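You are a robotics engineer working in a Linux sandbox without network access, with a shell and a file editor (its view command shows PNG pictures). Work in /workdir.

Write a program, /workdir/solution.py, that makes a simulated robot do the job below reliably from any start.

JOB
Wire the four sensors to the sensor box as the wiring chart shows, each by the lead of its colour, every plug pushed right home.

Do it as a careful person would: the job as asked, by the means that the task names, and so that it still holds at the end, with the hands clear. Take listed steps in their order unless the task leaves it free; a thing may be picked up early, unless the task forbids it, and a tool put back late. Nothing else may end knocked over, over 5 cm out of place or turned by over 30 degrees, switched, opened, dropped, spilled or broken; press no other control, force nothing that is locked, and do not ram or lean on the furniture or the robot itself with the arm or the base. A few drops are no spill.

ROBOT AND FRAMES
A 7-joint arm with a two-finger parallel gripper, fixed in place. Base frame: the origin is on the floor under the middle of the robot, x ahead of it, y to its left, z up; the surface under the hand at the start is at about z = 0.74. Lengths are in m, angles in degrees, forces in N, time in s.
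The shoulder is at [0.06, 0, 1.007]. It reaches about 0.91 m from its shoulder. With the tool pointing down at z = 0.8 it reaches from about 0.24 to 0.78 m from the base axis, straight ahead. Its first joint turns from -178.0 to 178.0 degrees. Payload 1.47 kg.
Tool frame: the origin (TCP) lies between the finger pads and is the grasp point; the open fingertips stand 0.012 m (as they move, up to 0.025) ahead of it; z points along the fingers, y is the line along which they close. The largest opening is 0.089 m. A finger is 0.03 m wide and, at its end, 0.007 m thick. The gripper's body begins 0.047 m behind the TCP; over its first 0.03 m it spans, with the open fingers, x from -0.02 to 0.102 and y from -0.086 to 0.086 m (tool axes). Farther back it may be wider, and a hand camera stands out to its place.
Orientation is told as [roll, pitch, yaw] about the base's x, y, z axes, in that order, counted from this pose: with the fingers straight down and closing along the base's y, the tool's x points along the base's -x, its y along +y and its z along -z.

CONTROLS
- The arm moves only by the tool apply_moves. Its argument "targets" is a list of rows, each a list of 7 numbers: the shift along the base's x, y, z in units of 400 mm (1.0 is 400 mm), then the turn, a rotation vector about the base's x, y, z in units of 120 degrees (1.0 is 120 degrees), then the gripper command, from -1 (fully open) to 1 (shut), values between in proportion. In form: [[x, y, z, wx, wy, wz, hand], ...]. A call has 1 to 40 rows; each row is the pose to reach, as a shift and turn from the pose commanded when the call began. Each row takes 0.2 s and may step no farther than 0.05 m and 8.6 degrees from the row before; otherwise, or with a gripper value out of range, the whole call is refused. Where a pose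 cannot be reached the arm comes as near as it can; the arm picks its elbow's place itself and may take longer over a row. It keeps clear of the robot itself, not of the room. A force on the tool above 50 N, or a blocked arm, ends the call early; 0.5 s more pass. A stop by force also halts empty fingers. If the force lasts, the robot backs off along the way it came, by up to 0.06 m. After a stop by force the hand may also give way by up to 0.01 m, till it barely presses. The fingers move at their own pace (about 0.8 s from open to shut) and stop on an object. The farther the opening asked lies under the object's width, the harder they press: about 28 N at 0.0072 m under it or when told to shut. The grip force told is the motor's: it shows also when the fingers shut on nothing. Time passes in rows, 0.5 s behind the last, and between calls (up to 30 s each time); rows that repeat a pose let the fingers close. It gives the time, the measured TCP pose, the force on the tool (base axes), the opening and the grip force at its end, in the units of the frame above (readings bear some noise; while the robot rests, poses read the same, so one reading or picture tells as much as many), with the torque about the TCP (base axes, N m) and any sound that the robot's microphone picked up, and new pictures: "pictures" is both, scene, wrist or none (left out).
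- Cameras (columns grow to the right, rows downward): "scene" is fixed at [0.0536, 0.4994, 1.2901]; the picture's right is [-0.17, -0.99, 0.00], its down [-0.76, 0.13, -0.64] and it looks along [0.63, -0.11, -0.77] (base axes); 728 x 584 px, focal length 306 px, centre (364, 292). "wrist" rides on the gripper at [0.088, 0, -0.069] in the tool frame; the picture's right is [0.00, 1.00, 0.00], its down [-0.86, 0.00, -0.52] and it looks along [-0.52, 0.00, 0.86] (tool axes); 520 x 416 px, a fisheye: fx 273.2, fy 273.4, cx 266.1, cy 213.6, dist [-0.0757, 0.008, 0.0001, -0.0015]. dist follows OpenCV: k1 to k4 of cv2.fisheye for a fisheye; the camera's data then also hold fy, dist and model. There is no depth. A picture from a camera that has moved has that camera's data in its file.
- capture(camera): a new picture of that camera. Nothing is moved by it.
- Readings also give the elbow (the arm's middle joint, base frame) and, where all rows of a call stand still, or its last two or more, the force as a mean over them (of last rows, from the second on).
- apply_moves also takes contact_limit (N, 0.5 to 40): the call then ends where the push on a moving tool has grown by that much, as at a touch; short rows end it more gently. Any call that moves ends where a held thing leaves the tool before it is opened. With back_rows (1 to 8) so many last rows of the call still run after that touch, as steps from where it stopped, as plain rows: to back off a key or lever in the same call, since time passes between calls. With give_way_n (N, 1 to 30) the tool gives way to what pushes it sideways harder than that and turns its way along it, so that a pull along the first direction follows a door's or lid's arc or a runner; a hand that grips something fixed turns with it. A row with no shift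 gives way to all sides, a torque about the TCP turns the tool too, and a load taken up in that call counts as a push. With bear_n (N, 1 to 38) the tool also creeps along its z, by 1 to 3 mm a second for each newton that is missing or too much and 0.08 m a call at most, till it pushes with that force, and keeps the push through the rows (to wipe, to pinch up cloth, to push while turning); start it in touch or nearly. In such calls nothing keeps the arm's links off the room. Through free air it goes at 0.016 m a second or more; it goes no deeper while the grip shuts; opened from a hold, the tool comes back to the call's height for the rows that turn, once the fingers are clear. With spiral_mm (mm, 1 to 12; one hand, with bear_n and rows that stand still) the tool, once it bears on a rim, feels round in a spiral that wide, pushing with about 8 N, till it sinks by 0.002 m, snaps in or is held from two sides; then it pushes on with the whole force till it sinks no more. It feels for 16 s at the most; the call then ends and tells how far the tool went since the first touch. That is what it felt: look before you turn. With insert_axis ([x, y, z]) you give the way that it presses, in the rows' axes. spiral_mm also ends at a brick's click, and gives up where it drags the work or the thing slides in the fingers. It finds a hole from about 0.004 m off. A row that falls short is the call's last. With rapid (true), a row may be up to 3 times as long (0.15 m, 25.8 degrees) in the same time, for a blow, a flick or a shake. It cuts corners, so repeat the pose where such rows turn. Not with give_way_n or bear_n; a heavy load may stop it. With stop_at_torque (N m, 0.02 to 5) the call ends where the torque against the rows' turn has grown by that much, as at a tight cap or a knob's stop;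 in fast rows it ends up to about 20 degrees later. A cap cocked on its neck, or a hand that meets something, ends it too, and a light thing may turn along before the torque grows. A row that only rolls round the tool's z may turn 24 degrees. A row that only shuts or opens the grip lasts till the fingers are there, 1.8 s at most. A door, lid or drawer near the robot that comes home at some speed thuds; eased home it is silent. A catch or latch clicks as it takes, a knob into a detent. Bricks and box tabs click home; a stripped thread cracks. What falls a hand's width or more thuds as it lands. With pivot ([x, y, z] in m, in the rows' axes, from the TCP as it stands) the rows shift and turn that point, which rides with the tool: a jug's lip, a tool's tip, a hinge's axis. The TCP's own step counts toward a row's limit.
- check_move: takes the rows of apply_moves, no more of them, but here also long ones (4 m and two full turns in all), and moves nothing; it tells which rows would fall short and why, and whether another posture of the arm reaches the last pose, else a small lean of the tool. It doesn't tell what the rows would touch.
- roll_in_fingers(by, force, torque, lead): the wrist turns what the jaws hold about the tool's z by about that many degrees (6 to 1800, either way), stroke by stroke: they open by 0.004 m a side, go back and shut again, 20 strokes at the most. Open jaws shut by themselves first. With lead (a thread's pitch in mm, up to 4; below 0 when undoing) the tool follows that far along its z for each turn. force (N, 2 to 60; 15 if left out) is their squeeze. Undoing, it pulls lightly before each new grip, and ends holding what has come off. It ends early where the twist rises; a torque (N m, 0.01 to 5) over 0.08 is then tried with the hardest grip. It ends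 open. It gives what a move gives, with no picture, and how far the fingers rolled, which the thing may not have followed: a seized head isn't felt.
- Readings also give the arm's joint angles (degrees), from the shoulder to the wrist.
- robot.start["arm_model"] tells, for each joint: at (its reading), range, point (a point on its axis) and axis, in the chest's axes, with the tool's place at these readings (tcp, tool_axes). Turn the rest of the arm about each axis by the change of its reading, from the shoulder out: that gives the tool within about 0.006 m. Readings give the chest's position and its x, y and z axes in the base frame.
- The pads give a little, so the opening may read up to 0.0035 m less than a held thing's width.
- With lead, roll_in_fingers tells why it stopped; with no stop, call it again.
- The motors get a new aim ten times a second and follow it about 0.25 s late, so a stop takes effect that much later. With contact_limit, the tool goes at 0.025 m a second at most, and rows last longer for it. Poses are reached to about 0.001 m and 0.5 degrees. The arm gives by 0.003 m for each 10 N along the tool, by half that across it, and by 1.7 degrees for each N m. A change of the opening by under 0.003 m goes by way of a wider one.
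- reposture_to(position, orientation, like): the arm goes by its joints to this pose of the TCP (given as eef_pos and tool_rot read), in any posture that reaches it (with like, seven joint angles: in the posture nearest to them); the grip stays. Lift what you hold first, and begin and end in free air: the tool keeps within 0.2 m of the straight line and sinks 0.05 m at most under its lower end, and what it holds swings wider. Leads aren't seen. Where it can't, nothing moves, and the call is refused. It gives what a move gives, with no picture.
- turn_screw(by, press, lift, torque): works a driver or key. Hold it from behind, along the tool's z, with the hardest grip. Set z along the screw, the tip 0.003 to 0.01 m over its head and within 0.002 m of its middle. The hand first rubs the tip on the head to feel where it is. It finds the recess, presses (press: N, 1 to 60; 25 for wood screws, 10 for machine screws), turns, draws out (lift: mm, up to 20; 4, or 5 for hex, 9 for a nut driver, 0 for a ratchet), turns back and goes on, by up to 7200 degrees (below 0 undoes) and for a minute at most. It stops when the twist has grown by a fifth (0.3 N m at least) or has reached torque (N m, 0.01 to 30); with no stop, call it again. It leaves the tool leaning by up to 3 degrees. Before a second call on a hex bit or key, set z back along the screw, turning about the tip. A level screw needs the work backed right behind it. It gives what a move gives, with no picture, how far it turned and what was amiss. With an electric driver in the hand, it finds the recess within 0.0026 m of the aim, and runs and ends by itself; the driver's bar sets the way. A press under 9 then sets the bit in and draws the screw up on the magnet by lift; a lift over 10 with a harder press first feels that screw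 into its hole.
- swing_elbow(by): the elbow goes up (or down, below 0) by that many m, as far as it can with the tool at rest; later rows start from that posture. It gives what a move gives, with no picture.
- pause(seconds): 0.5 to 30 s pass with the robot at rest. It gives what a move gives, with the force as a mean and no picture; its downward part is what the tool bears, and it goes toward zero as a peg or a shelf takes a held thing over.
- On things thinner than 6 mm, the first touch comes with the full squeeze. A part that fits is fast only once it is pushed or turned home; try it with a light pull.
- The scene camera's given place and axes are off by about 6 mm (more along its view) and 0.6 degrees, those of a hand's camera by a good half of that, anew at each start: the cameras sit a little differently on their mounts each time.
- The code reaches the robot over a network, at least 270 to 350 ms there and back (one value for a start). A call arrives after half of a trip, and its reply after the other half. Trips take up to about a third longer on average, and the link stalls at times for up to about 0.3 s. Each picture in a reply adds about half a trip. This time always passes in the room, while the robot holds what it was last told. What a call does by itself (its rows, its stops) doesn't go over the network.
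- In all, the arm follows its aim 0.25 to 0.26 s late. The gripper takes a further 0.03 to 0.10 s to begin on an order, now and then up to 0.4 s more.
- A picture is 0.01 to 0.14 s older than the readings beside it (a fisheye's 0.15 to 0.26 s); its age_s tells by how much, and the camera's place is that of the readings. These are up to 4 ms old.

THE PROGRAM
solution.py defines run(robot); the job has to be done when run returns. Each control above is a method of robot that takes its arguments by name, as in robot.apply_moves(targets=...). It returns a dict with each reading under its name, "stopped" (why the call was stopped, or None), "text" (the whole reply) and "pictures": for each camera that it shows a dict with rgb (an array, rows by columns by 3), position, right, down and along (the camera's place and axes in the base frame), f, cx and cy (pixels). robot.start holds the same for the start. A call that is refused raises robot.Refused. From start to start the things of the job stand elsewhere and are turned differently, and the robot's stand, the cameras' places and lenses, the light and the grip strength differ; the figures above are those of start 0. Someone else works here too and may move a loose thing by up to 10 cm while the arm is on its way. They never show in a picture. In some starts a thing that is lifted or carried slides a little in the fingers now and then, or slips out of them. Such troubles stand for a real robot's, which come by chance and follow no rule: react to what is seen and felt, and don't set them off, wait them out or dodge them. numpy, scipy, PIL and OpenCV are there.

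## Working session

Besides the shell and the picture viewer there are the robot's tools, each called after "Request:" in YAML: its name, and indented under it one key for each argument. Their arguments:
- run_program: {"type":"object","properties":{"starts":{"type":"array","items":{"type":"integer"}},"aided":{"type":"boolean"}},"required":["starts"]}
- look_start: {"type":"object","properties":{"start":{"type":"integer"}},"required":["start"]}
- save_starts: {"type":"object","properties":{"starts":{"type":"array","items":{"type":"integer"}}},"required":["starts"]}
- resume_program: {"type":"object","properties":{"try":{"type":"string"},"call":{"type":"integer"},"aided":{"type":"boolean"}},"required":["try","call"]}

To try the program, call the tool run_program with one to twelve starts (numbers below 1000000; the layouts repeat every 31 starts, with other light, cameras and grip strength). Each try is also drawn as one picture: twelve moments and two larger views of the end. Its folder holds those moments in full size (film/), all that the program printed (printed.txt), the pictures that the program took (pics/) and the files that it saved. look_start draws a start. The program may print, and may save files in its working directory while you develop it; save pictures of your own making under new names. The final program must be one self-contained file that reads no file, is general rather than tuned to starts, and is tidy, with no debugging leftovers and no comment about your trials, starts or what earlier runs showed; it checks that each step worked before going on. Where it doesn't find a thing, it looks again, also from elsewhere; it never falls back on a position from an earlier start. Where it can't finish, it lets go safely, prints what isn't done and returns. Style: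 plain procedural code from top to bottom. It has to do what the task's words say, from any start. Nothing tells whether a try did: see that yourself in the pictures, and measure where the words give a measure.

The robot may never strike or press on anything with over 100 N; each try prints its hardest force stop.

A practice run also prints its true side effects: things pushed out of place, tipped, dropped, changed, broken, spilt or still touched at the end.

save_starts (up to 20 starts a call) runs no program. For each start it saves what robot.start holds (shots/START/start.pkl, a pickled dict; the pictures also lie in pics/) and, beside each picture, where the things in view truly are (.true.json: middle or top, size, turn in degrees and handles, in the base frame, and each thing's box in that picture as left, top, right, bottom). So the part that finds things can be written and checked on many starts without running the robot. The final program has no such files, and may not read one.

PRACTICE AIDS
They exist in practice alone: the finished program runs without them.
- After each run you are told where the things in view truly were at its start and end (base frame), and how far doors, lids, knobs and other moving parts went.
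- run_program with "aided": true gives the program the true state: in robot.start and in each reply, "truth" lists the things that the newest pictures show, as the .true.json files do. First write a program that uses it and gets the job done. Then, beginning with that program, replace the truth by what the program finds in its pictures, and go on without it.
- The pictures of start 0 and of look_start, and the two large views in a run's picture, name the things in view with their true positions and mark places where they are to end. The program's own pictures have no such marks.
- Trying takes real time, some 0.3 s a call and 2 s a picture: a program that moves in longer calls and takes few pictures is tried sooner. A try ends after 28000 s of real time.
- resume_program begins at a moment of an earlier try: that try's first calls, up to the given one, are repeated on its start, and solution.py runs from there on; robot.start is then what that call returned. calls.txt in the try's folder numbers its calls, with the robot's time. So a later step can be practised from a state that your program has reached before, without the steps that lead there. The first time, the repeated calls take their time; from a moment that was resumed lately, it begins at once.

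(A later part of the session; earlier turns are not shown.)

```bash
cd /workdir; cat > dev.py <<'E'
import numpy as np, cv2, pickle, json
def project(cam,P):
    P=np.asarray(P,float); d=P-np.asarray(cam['position'])
    x=d@np.asarray(cam['right']);y=d@np.asarray(cam['down']);z=d@np.asarray(cam['along'])
    if cam.get('model')=='fisheye':
        r=np.hypot(x,y)+1e-12; th=np.arctan2(r,z); k=cam['dist']; t2=th*th
        td=th*(1+t2*(k[0]+t2*(k[1]+t2*(k[2]+t2*k[3]))))
        td=np.where(th<1.35,td,50)
        return np.stack([cam['cx']+cam['f']*td*x/r,cam['cy']+cam['fy']*td*y/r],-1)
    z=np.maximum(z,1e-6)
    return np.stack([cam['cx']+cam['f']*x/z,cam['cy']+cam['f']*y/z],-1)
def plane(cam,o,u,v,nu,nv):
    a,b=np.meshgrid(np.arange(nu),np.arange(nv))
    P=np.asarray(o)+a[...,None]*np.asarray(u)+b[...,None]*np.asarray(v)
    uv=project(cam,P).astype(np.float32)
    return cv2.remap(cam['rgb'],uv[...,0],uv[...,1],cv2.INTER_CUBIC)
def start(i): return pickle.load(open(f'shots/{i}/start.pkl','rb'))
def truth(i):
    T=[]
    for c in('scene','wrist'):
        for t in json.load(open(f'shots/{i}/pics/000_{c}.true.json'))['things']:
            if not any(t['name']==s['name'] and t['centre']==s['centre'] for s in T): T.append(t)
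    return T
def save(n,rgb): cv2.imwrite(n,np.ascontiguousarray(rgb[...,::-1]))
def grid(ims,n):
    ims=list(ims)
    while len(ims)%n: ims.append(np.zeros_like(ims[0]))
    return np.vstack([np.hstack(ims[i:i+n]) for i in range(0,len(ims),n)])
def loadpic(p):
    c=json.load(open(p[:-4]+'.json')); c={k:(np.array(v) if isinstance(v,list) else v) for k,v in c.items()}
    c['rgb']=cv2.imread(p)[...,::-1].copy(); return c
E
python3 -c "
from dev import *
ims=[]
for i in range(34):
    d=start(i); c=d['pictures']['wrist']
    im=plane(c,[0.95,0.85,0.745],[0,-.003,0],[-.003,0,0],310,320).copy()
    cv2.putText(im,str(i),(5,20),0,0.7,(255,0,0),2)
    ims.append(im)
    T=truth(i)
    print(i,d['eef_pos'],set(t['name'] for t in T if 'plug' not in t['name'] and 'lead' not in t['name']),[(t['name'][0],t['centre'][0],t['centre'][1]) for t in T if 'plug' in t['name']][::2], set(t['centre'][2] for t in T if 'plug' in t['name']))
save('v/top.png',grid(ims[:30],6))
"
```

```text
0 [0.4124, 0.2859, 1.0455] set() [('g', 0.515, 0.307), ('y', 0.416, 0.348), ('p', 0.295, 0.386), ('o', 0.383, 0.473)] {0.747}
1 [0.4614, -0.0195, 1.0186] set() [('g', 0.602, 0.238), ('y', 0.472, 0.199), ('p', 0.346, 0.335), ('o', 0.551, 0.296)] {0.747}
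2 [0.4545, -0.0878, 1.0127] {'blue case'} [('g', 0.582, 0.247), ('y', 0.442, 0.231), ('p', 0.377, 0.325), ('o', 0.489, 0.356)] {0.747}
3 [0.3458, 0.3638, 1.0147] set() [('g', 0.499, 0.254), ('y', 0.424, 0.171), ('p', 0.256, 0.351), ('o', 0.406, 0.34)] {0.747, 0.748}
4 [0.3556, -0.0174, 1.1104] set() [('g', 0.554, 0.27), ('y', 0.44, 0.258), ('p', 0.343, 0.345), ('o', 0.432, 0.417)] {0.747}
5 [0.2585, 0.4273, 1.0403] set() [('g', 0.583, 0.25), ('y', 0.55, 0.145), ('p', 0.44, 0.249), ('o', 0.484, 0.359)] {0.747}
6 [0.4533, 0.222, 1.0802] {'wiring chart'} [('g', 0.53, 0.171), ('y', 0.423, 0.154), ('p', 0.276, 0.259), ('o', 0.401, 0.331)] {0.748, 0.747}
7 [0.3813, 0.2016, 1.0637] set() [('g', 0.457, 0.25), ('y', 0.366, 0.201), ('p', 0.289, 0.244), ('o', 0.309, 0.352)] {0.747}
8 [0.4101, 0.2149, 1.0756] set() [('g', 0.57, 0.217), ('y', 0.455, 0.146), ('p', 0.344, 0.275), ('o', 0.362, 0.411)] {0.747}
9 [0.3227, 0.3742, 1.0517] set() [('g', 0.416, 0.353), ('y', 0.368, 0.244), ('p', 0.3, 0.312), ('o', 0.296, 0.464)] {0.747}
10 [0.4185, 0.2364, 1.0738] set() [('g', 0.503, 0.354), ('y', 0.461, 0.203), ('p', 0.392, 0.298), ('o', 0.374, 0.469)] {0.747}
11 [0.1329, 0.4376, 1.108] set() [('g', 0.478, 0.367), ('y', 0.429, 0.285), ('p', 0.245, 0.466), ('o', 0.386, 0.416)] {0.747}
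12 [0.3778, 0.1031, 1.065] set() [('g', 0.562, 0.221), ('y', 0.527, 0.108), ('p', 0.384, 0.385), ('o', 0.459, 0.257)] {0.747}
13 [0.1691, 0.366, 1.0144] set() [('g', 0.526, 0.174), ('y', 0.433, 0.116), ('p', 0.341, 0.192), ('o', 0.327, 0.339)] {0.747}
14 [0.3325, 0.1277, 1.1202] set() [('g', 0.497, 0.293), ('y', 0.4, 0.225), ('p', 0.412, 0.344), ('o', 0.292, 0.459)] {0.747, 0.748}
15 [0.0359, 0.3747, 1.0189] set() [('g', 0.46, 0.401), ('y', 0.433, 0.278), ('p', 0.27, 0.424), ('o', 0.344, 0.51)] {0.747, 0.748}
16 [0.2114, 0.4333, 1.0907] set() [('g', 0.566, 0.286), ('y', 0.521, 0.178), ('p', 0.362, 0.307), ('o', 0.459, 0.393)] {0.747}
17 [0.2612, 0.3959, 1.0882] set() [('g', 0.438, 0.307), ('y', 0.394, 0.231), ('p', 0.314, 0.286), ('o', 0.336, 0.452)] {0.747}
18 [0.1802, 0.3664, 1.0502] set() [('g', 0.472, 0.239), ('y', 0.458, 0.102), ('p', 0.3, 0.23), ('o', 0.413, 0.288)] {0.747}
19 [0.3882, 0.0517, 1.0501] {'blue case'} [('g', 0.445, 0.247), ('y', 0.305, 0.234), ('p', 0.206, 0.339), ('o', 0.24, 0.429)] {0.747, 0.748}
20 [0.4257, -0.1092, 1.0269] set() [('g', 0.631, 0.224), ('y', 0.578, 0.111), ('p', 0.377, 0.311), ('o', 0.496, 0.273)] {0.747, 0.748}
21 [0.2137, 0.2987, 1.0666] set() [('g', 0.45, 0.356), ('y', 0.386, 0.41), ('p', 0.23, 0.456), ('o', 0.326, 0.503)] {0.747}
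22 [0.3893, -0.0426, 1.1107] set() [('g', 0.483, 0.371), ('y', 0.424, 0.279), ('p', 0.335, 0.437), ('o', 0.409, 0.399)] {0.747, 0.748}
23 [0.1146, 0.418, 1.0719] set() [('g', 0.402, 0.303), ('y', 0.348, 0.205), ('p', 0.333, 0.339), ('o', 0.232, 0.451)] {0.747}
24 [0.1996, 0.3971, 1.1157] set() [('g', 0.582, 0.204), ('y', 0.466, 0.169), ('p', 0.389, 0.237), ('o', 0.394, 0.377)] {0.747}
25 [0.0953, 0.3672, 1.0804] set() [('g', 0.378, 0.325), ('y', 0.352, 0.216), ('p', 0.226, 0.309), ('o', 0.318, 0.394)] {0.747}
26 [0.4261, 0.1804, 1.031] {'blue case'} [('g', 0.519, 0.261), ('y', 0.427, 0.216), ('p', 0.258, 0.357), ('o', 0.4, 0.366)] {0.747}
27 [0.4658, 0.1559, 1.0518] {'blue case'} [('g', 0.548, 0.288), ('y', 0.483, 0.201), ('p', 0.304, 0.4), ('o', 0.402, 0.349)] {0.747}
28 [0.319, 0.3689, 1.0532] set() [('g', 0.424, 0.336), ('y', 0.399, 0.244), ('p', 0.249, 0.464), ('o', 0.322, 0.367)] {0.747}
29 [0.5159, -0.0598, 1.032] {'brown mailer left wall top', 'blue case', 'brown mailer left front ear', 'brown mailer left inner wall'} [('g', 0.512, 0.244), ('y', 0.406, 0.256), ('p', 0.303, 0.307), ('o', 0.395, 0.379)] {0.748, 0.747}
30 [0.3545, 0.1773, 1.1142] set() [('g', 0.492, 0.32), ('y', 0.378, 0.318), ('p', 0.247, 0.433), ('o', 0.397, 0.45)] {0.747}
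31 [0.1772, 0.4775, 1.0594] set() [('g', 0.515, 0.307), ('y', 0.416, 0.348), ('p', 0.295, 0.386), ('o', 0.383, 0.473)] {0.747}
32 [0.4335, -0.088, 1.1079] set() [('g', 0.602, 0.238), ('y', 0.472, 0.199), ('p', 0.346, 0.335), ('o', 0.551, 0.296)] {0.747}
33 [0.1758, 0.496, 1.1088] set() [('g', 0.582, 0.247), ('y', 0.442, 0.231), ('p', 0.377, 0.325), ('o', 0.489, 0.356)] {0.747}
```

View /workdir/v/top.png

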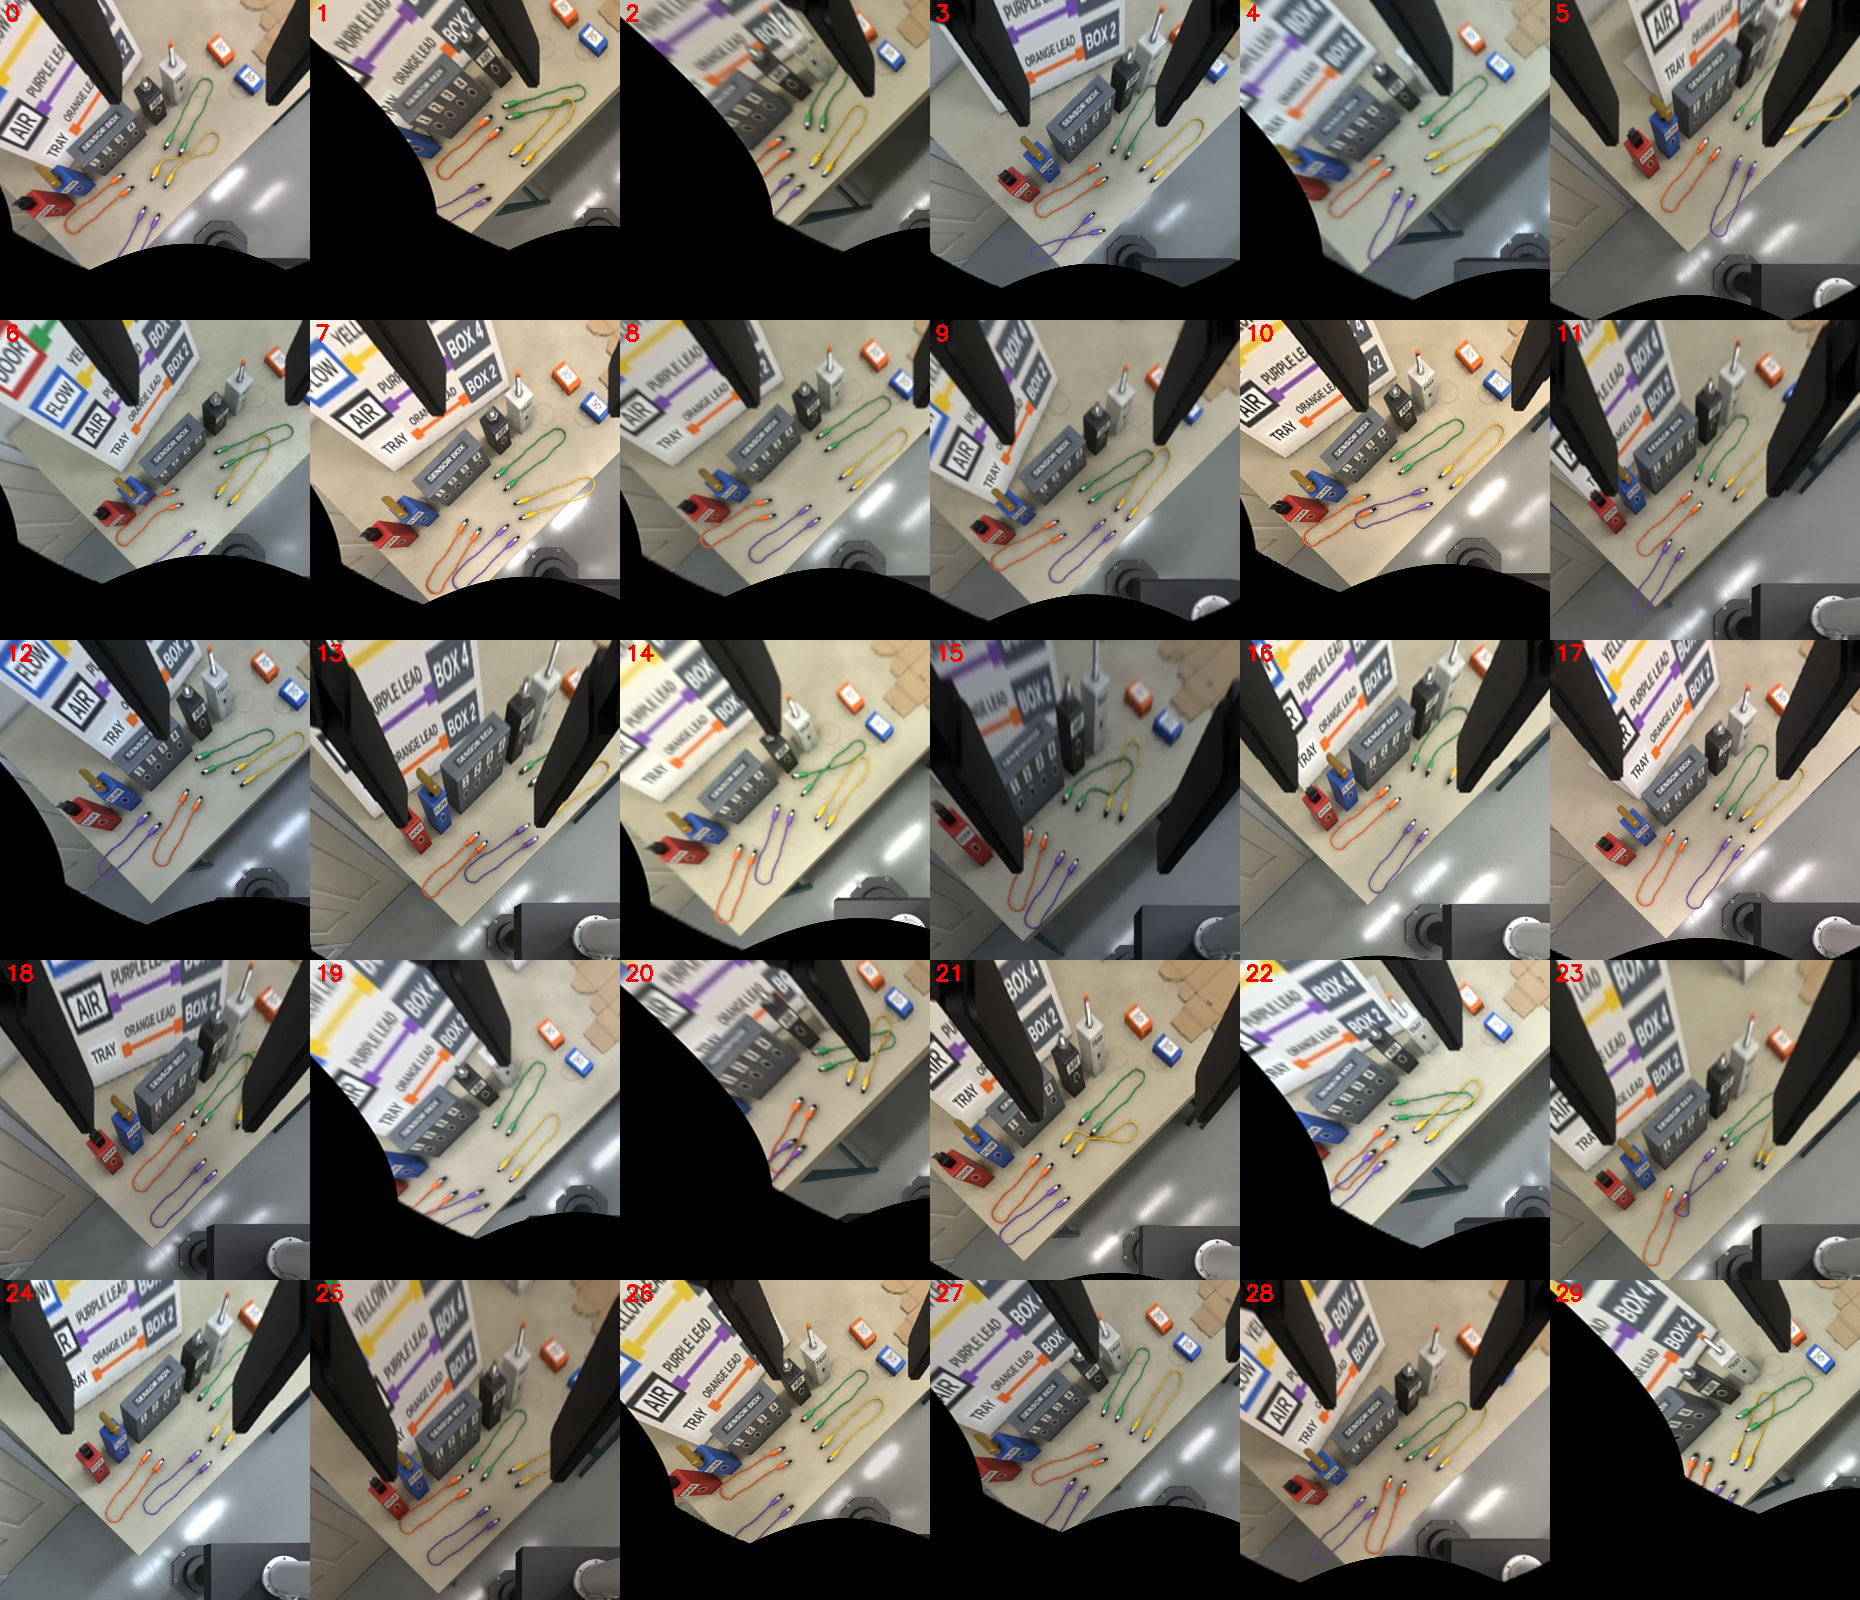

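```bash
cd /workdir; cat > mot.py <<'E'
import numpy as np, cv2, pickle
from scipy.spatial.transform import Rotation as Rot
R0=np.diag([-1.,1.,-1.])
def tool_R(yaw,lean=0,roll=0):
    return Rot.from_euler('xyz',[roll,-lean,yaw],degrees=True).as_matrix()@R0
def pose(r):
    return np.array(r['eef_pos']),Rot.from_euler('xyz',r['tool_rot'],degrees=True).as_matrix()@R0
S={}
def init(robot): S['robot']=robot;S['r']=robot.start;S['g']=-1
def brief(r): return {k:r[k] for k in ('time_s','eef_pos','tool_rot','ft_force','torque','gripper_width','finger_force','joint angles','stopped') if k in r}
def go(p,R,g=None,step=0.04,hold=1,**kw):
    if g is not None:S['g']=g
    p0,Ra=pose(S['r']); d=np.array(p)-p0; w=Rot.from_matrix(R@Ra.T).as_rotvec(degrees=True)
    n=max(1,int(np.ceil(max(np.linalg.norm(d)/step,np.linalg.norm(w)/8))))
    rows=[[*(d*k/n/0.4),*(w*k/n/120),S['g']] for k in list(range(1,n+1))+[n]*hold]
    S['r']=S['robot'].apply_moves(targets=[[float(x) for x in r] for r in rows],**kw)
    print(np.round(p,4),brief(S['r']))
    return S['r']
E
cat mot.py > solution.py; cat >> solution.py <<'E'
def run(robot):
    init(robot)
    print(robot.start.keys())
    n=np.array([0.707,0.707,0]);t=np.array([0.707,-0.707,0]);c=np.array([0.48,0.465,0.74]);z=np.array([0,0,1.])
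    r=go(c-0.12*n+0.30*z,tool_R(45),pictures='both'); print(r['text']); print(r.get('truth'))
    r=go(c-0.10*n+0.16*z,tool_R(45,20),pictures='wrist')
    for s in (-0.2,-0.12,0,0.12,0.2):
        r=go(c-0.05*n+s*t+0.07*z,tool_R(45,20),pictures='both' if s==0 else 'wrist')
    print(r.get('truth'))
    go(c-0.12*n+0.15*z,tool_R(45))
    r=go([0.416,0.348,0.79],tool_R(150),pictures='wrist')
    r=go([0.416,0.348,0.79],tool_R(60),pictures='wrist')
    r=go([0.39,0.36,0.79],tool_R(-30),pictures='wrist')
    r=go([0.39,0.36,0.79],tool_R(-30),g=0.6,hold=4,pictures='both')
    r=go([0.39,0.36,0.89],tool_R(-30),g=1,hold=4,pictures='both')
E
```

```text
(no output)
```

Request:
run_program:
  starts: [0]
  aided: true

```text
start 0: the program ran to its end; ended at 31 s after 13 calls; force stops 0; side effects: none; picture: runs/003_start0/film.png
truly, at the start (base frame, m): green lead middle [0.638, 0.274, 0.743]; green plug middle [0.515, 0.307, 0.747], turned -114.0 degrees; green plug middle [0.532, 0.349, 0.747], turned 65.0 degrees; yellow lead middle [0.503, 0.276, 0.743]; yellow plug middle [0.416, 0.348, 0.747], turned -121.0 degrees; yellow plug middle [0.438, 0.389, 0.747], turned 63.0 degrees; purple lead middle [0.193, 0.463, 0.743]; purple plug middle [0.295, 0.386, 0.747], turned -116.0 degrees; purple plug middle [0.315, 0.427, 0.747], turned -116.0 degrees; orange lead middle [0.324, 0.586, 0.743]; orange plug middle [0.383, 0.473, 0.747], turned -152.0 degrees; orange plug middle [0.421, 0.5, 0.747], turned -145.0 degrees
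truly, at the end (base frame, m): green lead middle [0.638, 0.274, 0.743]; green plug middle [0.532, 0.349, 0.747], turned 65.0 degrees; yellow lead middle [0.503, 0.276, 0.743]; yellow plug middle [0.416, 0.348, 0.747], turned -121.0 degrees; yellow plug middle [0.438, 0.389, 0.747], turned 63.0 degrees; purple lead middle [0.193, 0.463, 0.743]; purple plug middle [0.295, 0.386, 0.747], turned -116.0 degrees; purple plug middle [0.315, 0.427, 0.747], turned -116.0 degrees; orange lead middle [0.324, 0.586, 0.743]; orange plug middle [0.383, 0.473, 0.747], turned -152.0 degrees; orange plug middle [0.421, 0.5, 0.747], turned -145.0 degrees; wiring chart middle [0.663, 0.623, 0.873], turned -33.0 degrees; blue case middle [0.714, 0.113, 0.748], turned -42.0 degrees
truly, parts that move: brown mailer left inner wall turns from 90 (shut) to 0 (open) degrees: -0 at the start, -0 to -0 on the way, -0 at the end
, 'size': [0.015, 0.015, 0.054], 'yaw': -145.0, 'tilt': 90, 'foot_top_z': [0.74, 0.755]}, {'name': 'blue case', 'centre': [0.714, 0.113, 0.748], 'size': [0.044, 0.078, 0.017], 'yaw': -42.0, 'tilt': 0, 'foot_top_z': [0.74, 0.757]}, {'name': 'orange case', 'centre': [0.799, 0.198, 0.748], 'size': [0.044, 0.078, 0.017], 'yaw': -49.0, 'tilt': 0, 'foot_top_z': [0.74, 0.757]}, {'name': 'brown mailer left inner wall', 'centre': [0.798, 0.052, 0.741], 'handles': [[0.785, 0.065, 0.741]], 'moves': 'turns', 'axis': [0.71, 0.71, 0.0], 'pivot': [0.817, 0.033, 0.741], 'now': -0.0, 'shut_open': [90.0, 0.0]}, {'name': 'wiring chart', 'centre': [0.663, 0.623, 0.873], 'size': [0.42, 0.193, 0.265], 'yaw': -33.0, 'tilt': 0, 'foot_top_z': [0.74, 1.005]}]
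[0.3952 0.3802 0.89  ] {'time_s': 17.7, 'eef_pos': [0.3946, 0.3806, 0.8903], 'tool_rot': [0.0, 0.1, 45.0], 'ft_force': [0.2, -0.1, 0.4], 'torque': [-0.01, 0.0, 0.0], 'gripper_width': 0.0888, 'finger_force': 0.0, 'joint angles': [-7.7, 23.3, 61.8, 114.3, -24.6, 56.9, -158.8], 'stopped': None}
[0.416 0.348 0.79 ] {'time_s': 20.2, 'eef_pos': [0.4054, 0.3677, 0.8482], 'tool_rot': [0.1, -0.2, 89.0], 'ft_force': [0.6, -0.3, -0.3], 'torque': [0.02, -0.01, 0.01], 'gripper_width': 0.0888, 'finger_force': 0.0, 'joint angles': [-18.4, 92.6, 104.3, 112.0, -87.0, 104.0, -175.4], 'stopped': None}
[0.416 0.348 0.79 ] {'time_s': 22.2, 'eef_pos': [0.4149, 0.3471, 0.789], 'tool_rot': [0.0, 0.3, 60.2], 'ft_force': [-0.1, -0.8, 0.2], 'torque': [0.01, 0.05, 0.01], 'gripper_width': 0.0888, 'finger_force': 0.1, 'joint angles': [-23.3, 96.4, 97.8, 115.4, -92.4, 100.0, -148.7], 'stopped': None}
[0.39 0.36 0.79] {'time_s': 25.9, 'eef_pos': [0.3902, 0.3603, 0.7907], 'tool_rot': [0.0, 0.1, -30.2], 'ft_force': [0.3, 0.5, 0.6], 'torque': [0.0, -0.03, 0.03], 'gripper_width': 0.0888, 'finger_force': 0.2, 'joint angles': [-21.4, 97.7, 98.6, 117.4, -92.9, 101.1, -54.7], 'stopped': None}
[0.39 0.36 0.79] {'time_s': 28.0, 'eef_pos': [0.3906, 0.3605, 0.7895], 'tool_rot': [0.0, 0.1, -29.7], 'ft_force': [-0.6, 0.5, 0.6], 'torque': [-0.01, 0.01, 0.0], 'gripper_width': 0.0177, 'finger_force': 0.0, 'joint angles': [-21.4, 97.7, 98.4, 117.3, -93.0, 100.9, -55.2], 'stopped': None}
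[0.39 0.36 0.89] {'time_s': 30.6, 'eef_pos': [0.3893, 0.3592, 0.8899], 'tool_rot': [0.0, -0.3, -30.2], 'ft_force': [0.5, -0.1, 0.1], 'torque': [-0.02, 0.01, 0.04], 'gripper_width': 0.0002, 'finger_force': 22.8, 'joint angles': [-18.2, 90.7, 109.5, 113.3, -83.1, 108.4, -53.8], 'stopped': None}
```

```bash
cd /workdir; ls runs/003_start0 runs/003_start0/*/; grep -v "^\[{" runs/003_start0/printed.txt | cut -c1-330 | head -40; python3 -c "
import re
for l in open('runs/003_start0/printed.txt'):
    if l.startswith('[{'): print([t['name'] for t in eval(l)])
"; cat runs/003_start0/calls.txt | cut -c1-200
```

```text
runs/003_start0:
calls.txt
film
film.png
pics
printed.txt
solution.py

runs/003_start0/film/:
00_0s.png
01_2s.png
02_2s.png
03_9s.png
04_11s.png
05_18s.png
06_18s.png
07_26s.png
08_28s.png
09_31s.png
10_31s.png
11_31s.png

runs/003_start0/pics/:
000_scene.json
000_scene.png
000_wrist.json
000_wrist.png
001_scene.json
001_scene.png
001_wrist.json
001_wrist.png
002_wrist.json
002_wrist.png
003_wrist.json
003_wrist.png
004_wrist.json
004_wrist.png
006_scene.json
006_scene.png
006_wrist.json
006_wrist.png
007_wrist.json
007_wrist.png
008_wrist.json
008_wrist.png
011_wrist.json
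011_wrist.png
012_wrist.json
012_wrist.png
013_wrist.json
013_wrist.png
015_scene.json
015_scene.png
015_wrist.json
015_wrist.png
016_scene.json
016_scene.png
016_wrist.json
016_wrist.png
dict_keys(['stopped', 'text', 'time_s', 'eef_pos', 'tool_rot', 'ft_force', 'torque', 'gripper_width', 'finger_force', 'joint angles', 'elbow', 'chest position', 'chest axes', 'truth', 'pictures', 'arm_model'])
[0.3952 0.3802 1.04  ] {'time_s': 2.2, 'eef_pos': [0.3953, 0.3808, 1.0395], 'tool_rot': [0.2, 0.0, 44.9], 'ft_force': [0.4, 0.1, 0.4], 'torque': [0.02, 0.02, 0.01], 'gripper_width': 0.0888, 'finger_force': 0.0, 'joint angles': [43.4, 5.5, 5.4, 98.5, -0.3, 76.1, -176.0], 'stopped': None}
time_s: 2.2
eef_pos: [0.3953, 0.3808, 1.0395]
tool_rot: [0.2, 0.0, 44.9]
ft_force: [0.4, 0.1, 0.4]
torque: [0.02, 0.02, 0.01]
gripper_width: 0.0888
finger_force: 0.0
joint angles: [43.4, 5.5, 5.4, 98.5, -0.3, 76.1, -176.0]
elbow: [0.1141, 0.0595, 1.2942]
joints allow a turn about the tool's z of: [350.0, 0.0]
chest position: [-0.0001, 0.0002, 1.0069]
chest axes: [[1.0, 0.0, 0.0], [0.0, 1.0, 0.0], [0.0, 0.0, 1.0]]
[0.4093 0.3943 0.9   ] {'time_s': 4.5, 'eef_pos': [0.4089, 0.3938, 0.9002], 'tool_rot': [0.0, -19.8, 44.8], 'ft_force': [-0.4, -0.2, 0.6], 'torque': [0.0, 0.01, 0.0], 'gripper_width': 0.0888, 'finger_force': 0.2, 'joint angles': [30.8, 4.6, 17.9, 130.7, -6.1, 25.2, -171.4], 'stopped': None}
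[0.3032 0.5711 0.81  ] {'time_s': 7.1, 'eef_pos': [0.3042, 0.5713, 0.8087], 'tool_rot': [0.2, -20.1, 45.1], 'ft_force': [-0.2, -0.9, 0.0], 'torque': [0.02, 0.02, -0.02], 'gripper_width': 0.0888, 'finger_force': 0.0, 'joint angles': [55.4, 31.4, 13.0, 108.5, -32.8, 25.2, -131.7], 'stopped': None}
[0.3598 0.5145 0.81  ] {'time_s': 8.9, 'eef_pos': [0.3591, 0.5146, 0.8112], 'tool_rot': [0.0, -20.1, 45.1], 'ft_force': [1.6, 0.0, 0.6], 'torque': [-0.02, -0.03, 0.0], 'gripper_width': 0.0888, 'finger_force': 0.0, 'joint angles': [45.6, 27.1, 14.4, 115.9, -31.5, 20.7, -139.8], 'stopped': None}
[0.4446 0.4296 0.81  ] {'time_s': 11.1, 'eef_pos': [0.4442, 0.4297, 0.8102], 'tool_rot': [0.0, -20.1, 45.1], 'ft_force': [-0.5, -0.1, -0.1], 'torque': [0.01, 0.04, -0.03], 'gripper_width': 0.0888, 'finger_force': 0.0, 'joint angles': [30.2, 24.5, 16.9, 121.5, -24.8, 16.0, -157.9], 'stopped': None}
[0.5295 0.3448 0.81  ] {'time_s': 13.3, 'eef_pos': [0.5306, 0.3442, 0.8097], 'tool_rot': [-0.2, -20.1, 45.0], 'ft_force': [-0.3, 0.2, -0.6], 'torque': [-0.03, -0.03, -0.05], 'gripper_width': 0.0888, 'finger_force': 0.1, 'joint angles': [2.5, 29.1, 32.2, 119.2, -31.9, 18.4, -167.4], 'stopped': None}
[0.586  0.2882 0.81  ] {'time_s': 15.1, 'eef_pos': [0.5856, 0.2877, 0.8104], 'tool_rot': [0.1, -19.9, 44.6], 'ft_force': [0.0, -0.4, -0.5], 'torque': [-0.01, 0.0, -0.01], 'gripper_width': 0.0888, 'finger_force': 0.0, 'joint angles': [-16.4, 37.6, 45.2, 113.4, -42.9, 25.2, -169.4], 'stopped': None}
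[0.3952 0.3802 0.89  ] {'time_s': 17.7, 'eef_pos': [0.3946, 0.3806, 0.8903], 'tool_rot': [0.0, 0.1, 45.0], 'ft_force': [0.2, -0.1, 0.4], 'torque': [-0.01, 0.0, 0.0], 'gripper_width': 0.0888, 'finger_force': 0.0, 'joint angles': [-7.7, 23.3, 61.8, 114.3, -24.6, 56.9, -158.8], 'stopped': None}
[0.416 0.348 0.79 ] {'time_s': 20.2, 'eef_pos': [0.4054, 0.3677, 0.8482], 'tool_rot': [0.1, -0.2, 89.0], 'ft_force': [0.6, -0.3, -0.3], 'torque': [0.02, -0.01, 0.01], 'gripper_width': 0.0888, 'finger_force': 0.0, 'joint angles': [-18.4, 92.6, 104.3, 112.0, -87.0, 104.0, -175.4], 'stopped': None}
[0.416 0.348 0.79 ] {'time_s': 22.2, 'eef_pos': [0.4149, 0.3471, 0.789], 'tool_rot': [0.0, 0.3, 60.2], 'ft_force': [-0.1, -0.8, 0.2], 'torque': [0.01, 0.05, 0.01], 'gripper_width': 0.0888, 'finger_force': 0.1, 'joint angles': [-23.3, 96.4, 97.8, 115.4, -92.4, 100.0, -148.7], 'stopped': None}
[0.39 0.36 0.79] {'time_s': 25.9, 'eef_pos': [0.3902, 0.3603, 0.7907], 'tool_rot': [0.0, 0.1, -30.2], 'ft_force': [0.3, 0.5, 0.6], 'torque': [0.0, -0.03, 0.03], 'gripper_width': 0.0888, 'finger_force': 0.2, 'joint angles': [-21.4, 97.7, 98.6, 117.4, -92.9, 101.1, -54.7], 'stopped': None}
[0.39 0.36 0.79] {'time_s': 28.0, 'eef_pos': [0.3906, 0.3605, 0.7895], 'tool_rot': [0.0, 0.1, -29.7], 'ft_force': [-0.6, 0.5, 0.6], 'torque': [-0.01, 0.01, 0.0], 'gripper_width': 0.0177, 'finger_force': 0.0, 'joint angles': [-21.4, 97.7, 98.4, 117.3, -93.0, 100.9, -55.2], 'stopped': None}
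[0.39 0.36 0.89] {'time_s': 30.6, 'eef_pos': [0.3893, 0.3592, 0.8899], 'tool_rot': [0.0, -0.3, -30.2], 'ft_force': [0.5, -0.1, 0.1], 'torque': [-0.02, 0.01, 0.04], 'gripper_width': 0.0002, 'finger_force': 22.8, 'joint angles': [-18.2, 90.7, 109.5, 113.3, -83.1, 108.4, -53.8], 'stopped': None}
['green lead', 'green plug', 'green plug', 'yellow lead', 'yellow plug', 'yellow plug', 'purple lead', 'purple plug', 'purple plug', 'orange lead', 'orange plug', 'orange plug', 'wiring chart']
['green lead', 'green plug', 'green plug', 'yellow lead', 'yellow plug', 'yellow plug', 'purple lead', 'purple plug', 'purple plug', 'orange lead', 'orange plug', 'orange plug', 'blue case', 'orange case', 'brown mailer left inner wall', 'wiring chart']
1 2.2 s apply_moves
2 4.5 s apply_moves
3 7.1 s apply_moves
4 8.9 s apply_moves
5 11.1 s apply_moves
6 13.3 s apply_moves
7 15.1 s apply_moves
8 17.7 s apply_moves
9 20.2 s apply_moves
10 22.2 s apply_moves
11 25.9 s apply_moves
12 28.0 s apply_moves
13 30.6 s apply_moves
```

```bash
cd /workdir; python3 -c "
from dev import *
d='runs/003_start0/pics/'
L=lambda n: loadpic(d+n+'.png')['rgb']
up=lambda im,s=1.5: cv2.resize(im,None,fx=s,fy=s,interpolation=cv2.INTER_CUBIC)
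save('v/a.png',grid([up(L(f'{i:03d}_wrist'),1.25) for i in (1,2,3,6,8,13)],3))
save('v/b.png',grid([up(L(f'{i:03d}_wrist'),1.6) for i in (15,16)],2))
"
```

```text
(no output)
```

View /workdir/v/a.png

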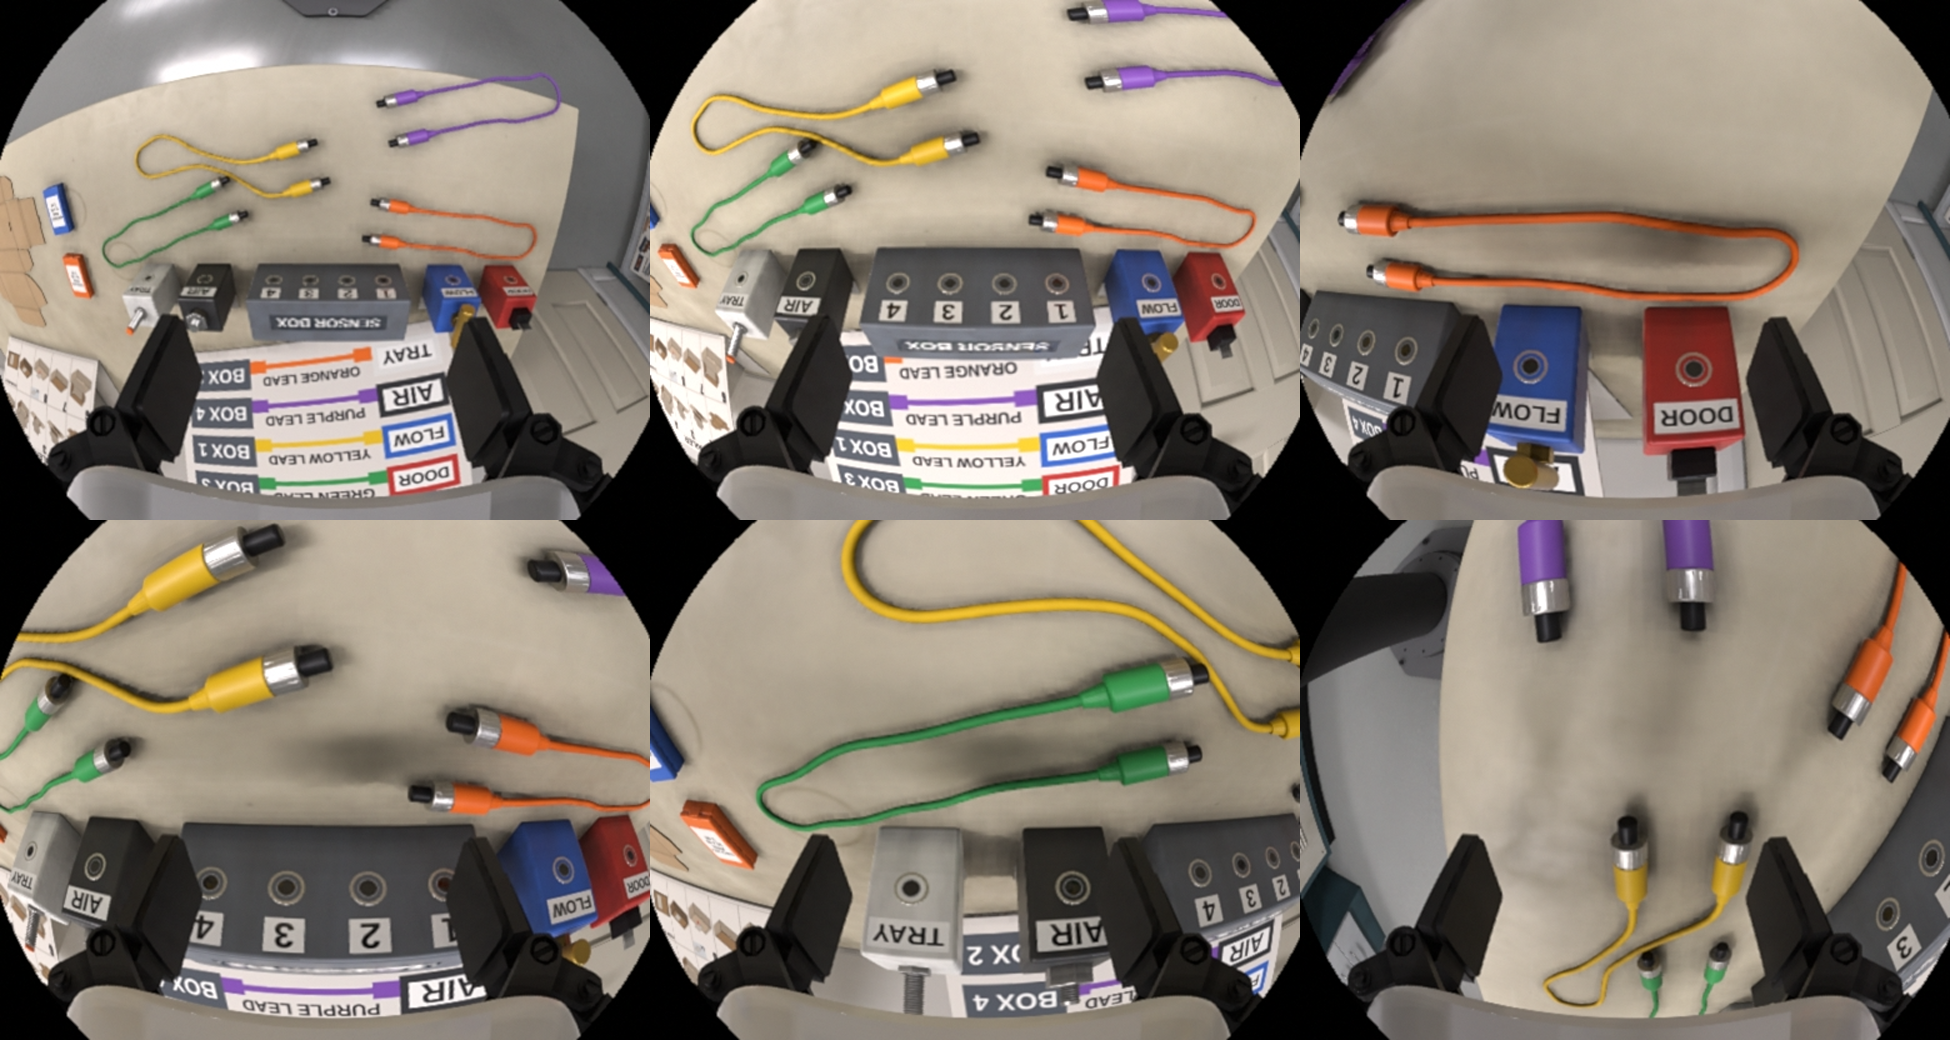

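View /workdir/v/b.png

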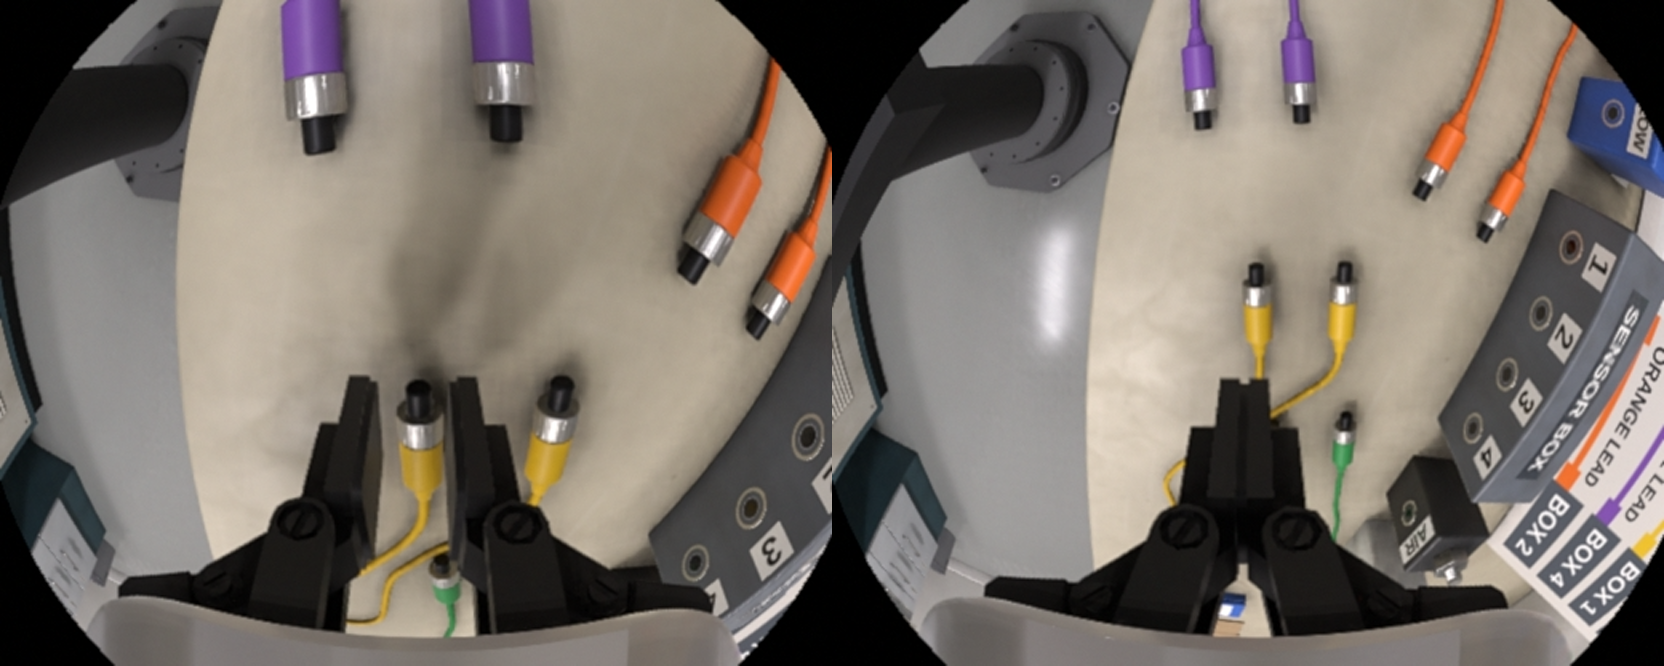

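```bash
cd /workdir; cat > kin.py <<'E'
from dev import *
from scipy.spatial.transform import Rotation as Rot
R0=np.diag([-1.,1.,-1.])
def fk(M,q,chest):
    R=np.eye(3);t=np.zeros(3)
    for a,p,ax,qq in zip(M['at'],M['point'],M['axis'],q):
        ax=np.array(ax)/np.linalg.norm(ax);Rj=Rot.from_rotvec(ax*np.radians(qq-a)).as_matrix();p=np.array(p)
        t=t+R@(p-Rj@p);R=R@Rj
    return R@np.array(M['tcp'])+t+chest, R@np.array(M['tool_axes']).T
E
python3 -c "
from kin import *
d=start(0);M=d['arm_model']
for l in open('runs/003_start0/printed.txt'):
    if '{\'time_s' in l:
        r=eval(l[l.index('{'):]);p,R=fk(M,r['joint angles'],np.array([0,0,1.007]))
        Rm=Rot.from_euler('xyz',r['tool_rot'],degrees=True).as_matrix()@R0
        print(((p-r['eef_pos'])*1000).round(1),Rot.from_matrix(R@Rm.T).as_rotvec(degrees=True).round(2))
for i in range(4):
    M=start(i)['arm_model'];print(fk(M,[0]*7,np.zeros(3))[0].round(4))
# camera in the tool frame
for i in range(6):
    d=start(i);c=d['pictures']['wrist']
    print((R0.T@(c['position']-d['eef_pos'])).round(4),R0.T@c['right'],R0.T@c['along'])
import glob
prs=[eval(l[l.index('{'):]) for l in open('runs/003_start0/printed.txt') if '{\'time_s' in l]
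prs=[r for i,r in enumerate(prs) if i!=7]
for f,r in zip(sorted(glob.glob('runs/003_start0/pics/*wrist.png'))[1:],prs):
    c=loadpic(f);Rm=Rot.from_euler('xyz',r['tool_rot'],degrees=True).as_matrix()@R0
    print((Rm.T@(c['position']-r['eef_pos'])).round(4),(Rm.T@c['right']).round(4),(Rm.T@c['along']).round(4),c['age_s'])
d='runs/003_start0/pics/'
n=np.array([0.707,0.707,0]);t=np.array([0.707,-0.707,0]);c0=np.array([0.48,0.465,0.74])
c=loadpic(d+'002_wrist.png')
im=plane(c,c0-0.3*t+0.1*n,t*0.0004,-n*0.0004,1500,500)
im2=plane(c,c0-0.3*t+0.0*n+[0,0,0.15],t*0.0004,[0,0,-0.0004],1500,400)
save('v/a.png',np.vstack([im,im2]))
"
```

```text
[-0.1 -0.5 -0.3] [-0.05  0.09 -0.05]
[-0.2  0.5  0.5] [ 0.06 -0.03  0.07]
[-0.4 -0.2 -0.1] [-0.06  0.11 -0.02]
[ 0.1 -0.3 -0.4] [0.01 0.05 0.01]
[0.2 0.7 0.7] [ 0.11 -0.03 -0.02]
[-0.3  0.3 -0.2] [0.04 0.07 0.06]
[ 0.1 -0.7 -0.5] [-0.09  0.03  0.02]
[ 0.5 -0.2  0. ] [-0.06  0.03 -0.08]
[ 0.1  0.1 -0. ] [ 0.02 -0.05  0.05]
[0.3 0.2 0.1] [ 0.03 -0.06 -0.03]
[-0.1  0.   0.3] [-0.02 -0.01  0.04]
[0.  0.1 0.1] [ 0.   -0.   -0.05]
[ 0.3 -0.2 -0.1] [-0.07 -0.14  0.02]
[-0.041  -0.      0.8824]
[-0.041   0.      0.8823]
[-0.0408  0.      0.8824]
[-4.100e-02  1.000e-04  8.823e-01]
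[ 0.0866  0.0012 -0.0682] [-1.e-03  1.e+00  9.e-04] [-0.5182 -0.0013  0.8553]
[ 0.0879  0.0007 -0.069 ] [8.e-04 1.e+00 4.e-04] [-0.5158  0.      0.8567]
[ 0.0883 -0.0004 -0.069 ] [6.e-04 1.e+00 9.e-04] [-5.165e-01 -5.000e-04  8.563e-01]
[ 0.0878  0.0013 -0.0687] [9.e-04 1.e+00 0.e+00] [-5.163e-01  5.000e-04  8.564e-01]
[ 0.0855 -0.0015 -0.0691] [-5.e-04  1.e+00 -1.e-04] [-5.175e-01 -2.000e-04  8.557e-01]
[ 0.0871  0.0015 -0.069 ] [ 2.0e-04  1.0e+00 -1.2e-03] [-0.5166  0.0011  0.8563]
[ 0.0861 -0.0002 -0.0683] [-0.0011  1.      0.0015] [-0.5168 -0.0019  0.8561] 0.225
[ 0.0861 -0.0001 -0.0678] [-1.0e-04  1.0e+00  1.5e-03] [-0.5175 -0.0015  0.8558] 0.208
[ 0.0861 -0.     -0.0677] [-3.0e-04  1.0e+00  1.2e-03] [-0.5167 -0.0012  0.8561] 0.227
[ 0.0863 -0.     -0.068 ] [-4.0000e-04  1.0001e+00  1.0000e-03] [-0.5175 -0.0011  0.8556] 0.21
[ 0.0861  0.     -0.0675] [-2.0e-04  1.0e+00  1.2e-03] [-0.5173 -0.0011  0.8558] 0.21
[ 0.0864  0.     -0.0677] [1.e-04 1.e+00 8.e-04] [-5.172e-01 -7.000e-04  8.558e-01] 0.207
[ 0.0863  0.0001 -0.0677] [3.e-04 1.e+00 2.e-03] [-0.5173 -0.0016  0.8558] 0.207
[ 0.0862 -0.0012 -0.0682] [-5.0000e-04  1.0001e+00  1.9000e-03] [-0.5159 -0.0019  0.8566] 0.222
[ 0.0858 -0.0004 -0.0686] [-4.0e-04  1.0e+00  1.7e-03] [-0.517  -0.0016  0.856 ] 0.202
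[ 0.0874  0.0018 -0.0683] [-1.4e-03  1.0e+00  8.0e-04] [-0.5185 -0.0013  0.855 ] 0.219
[ 0.0874  0.0017 -0.068 ] [-9.e-04  1.e+00 -0.e+00] [-5.187e-01 -5.000e-04  8.550e-01] 0.223
[ 0.0874  0.0018 -0.0684] [-2.0e-04  1.0e+00 -1.1e-03] [-5.192e-01  8.000e-04  8.546e-01] 0.222
```

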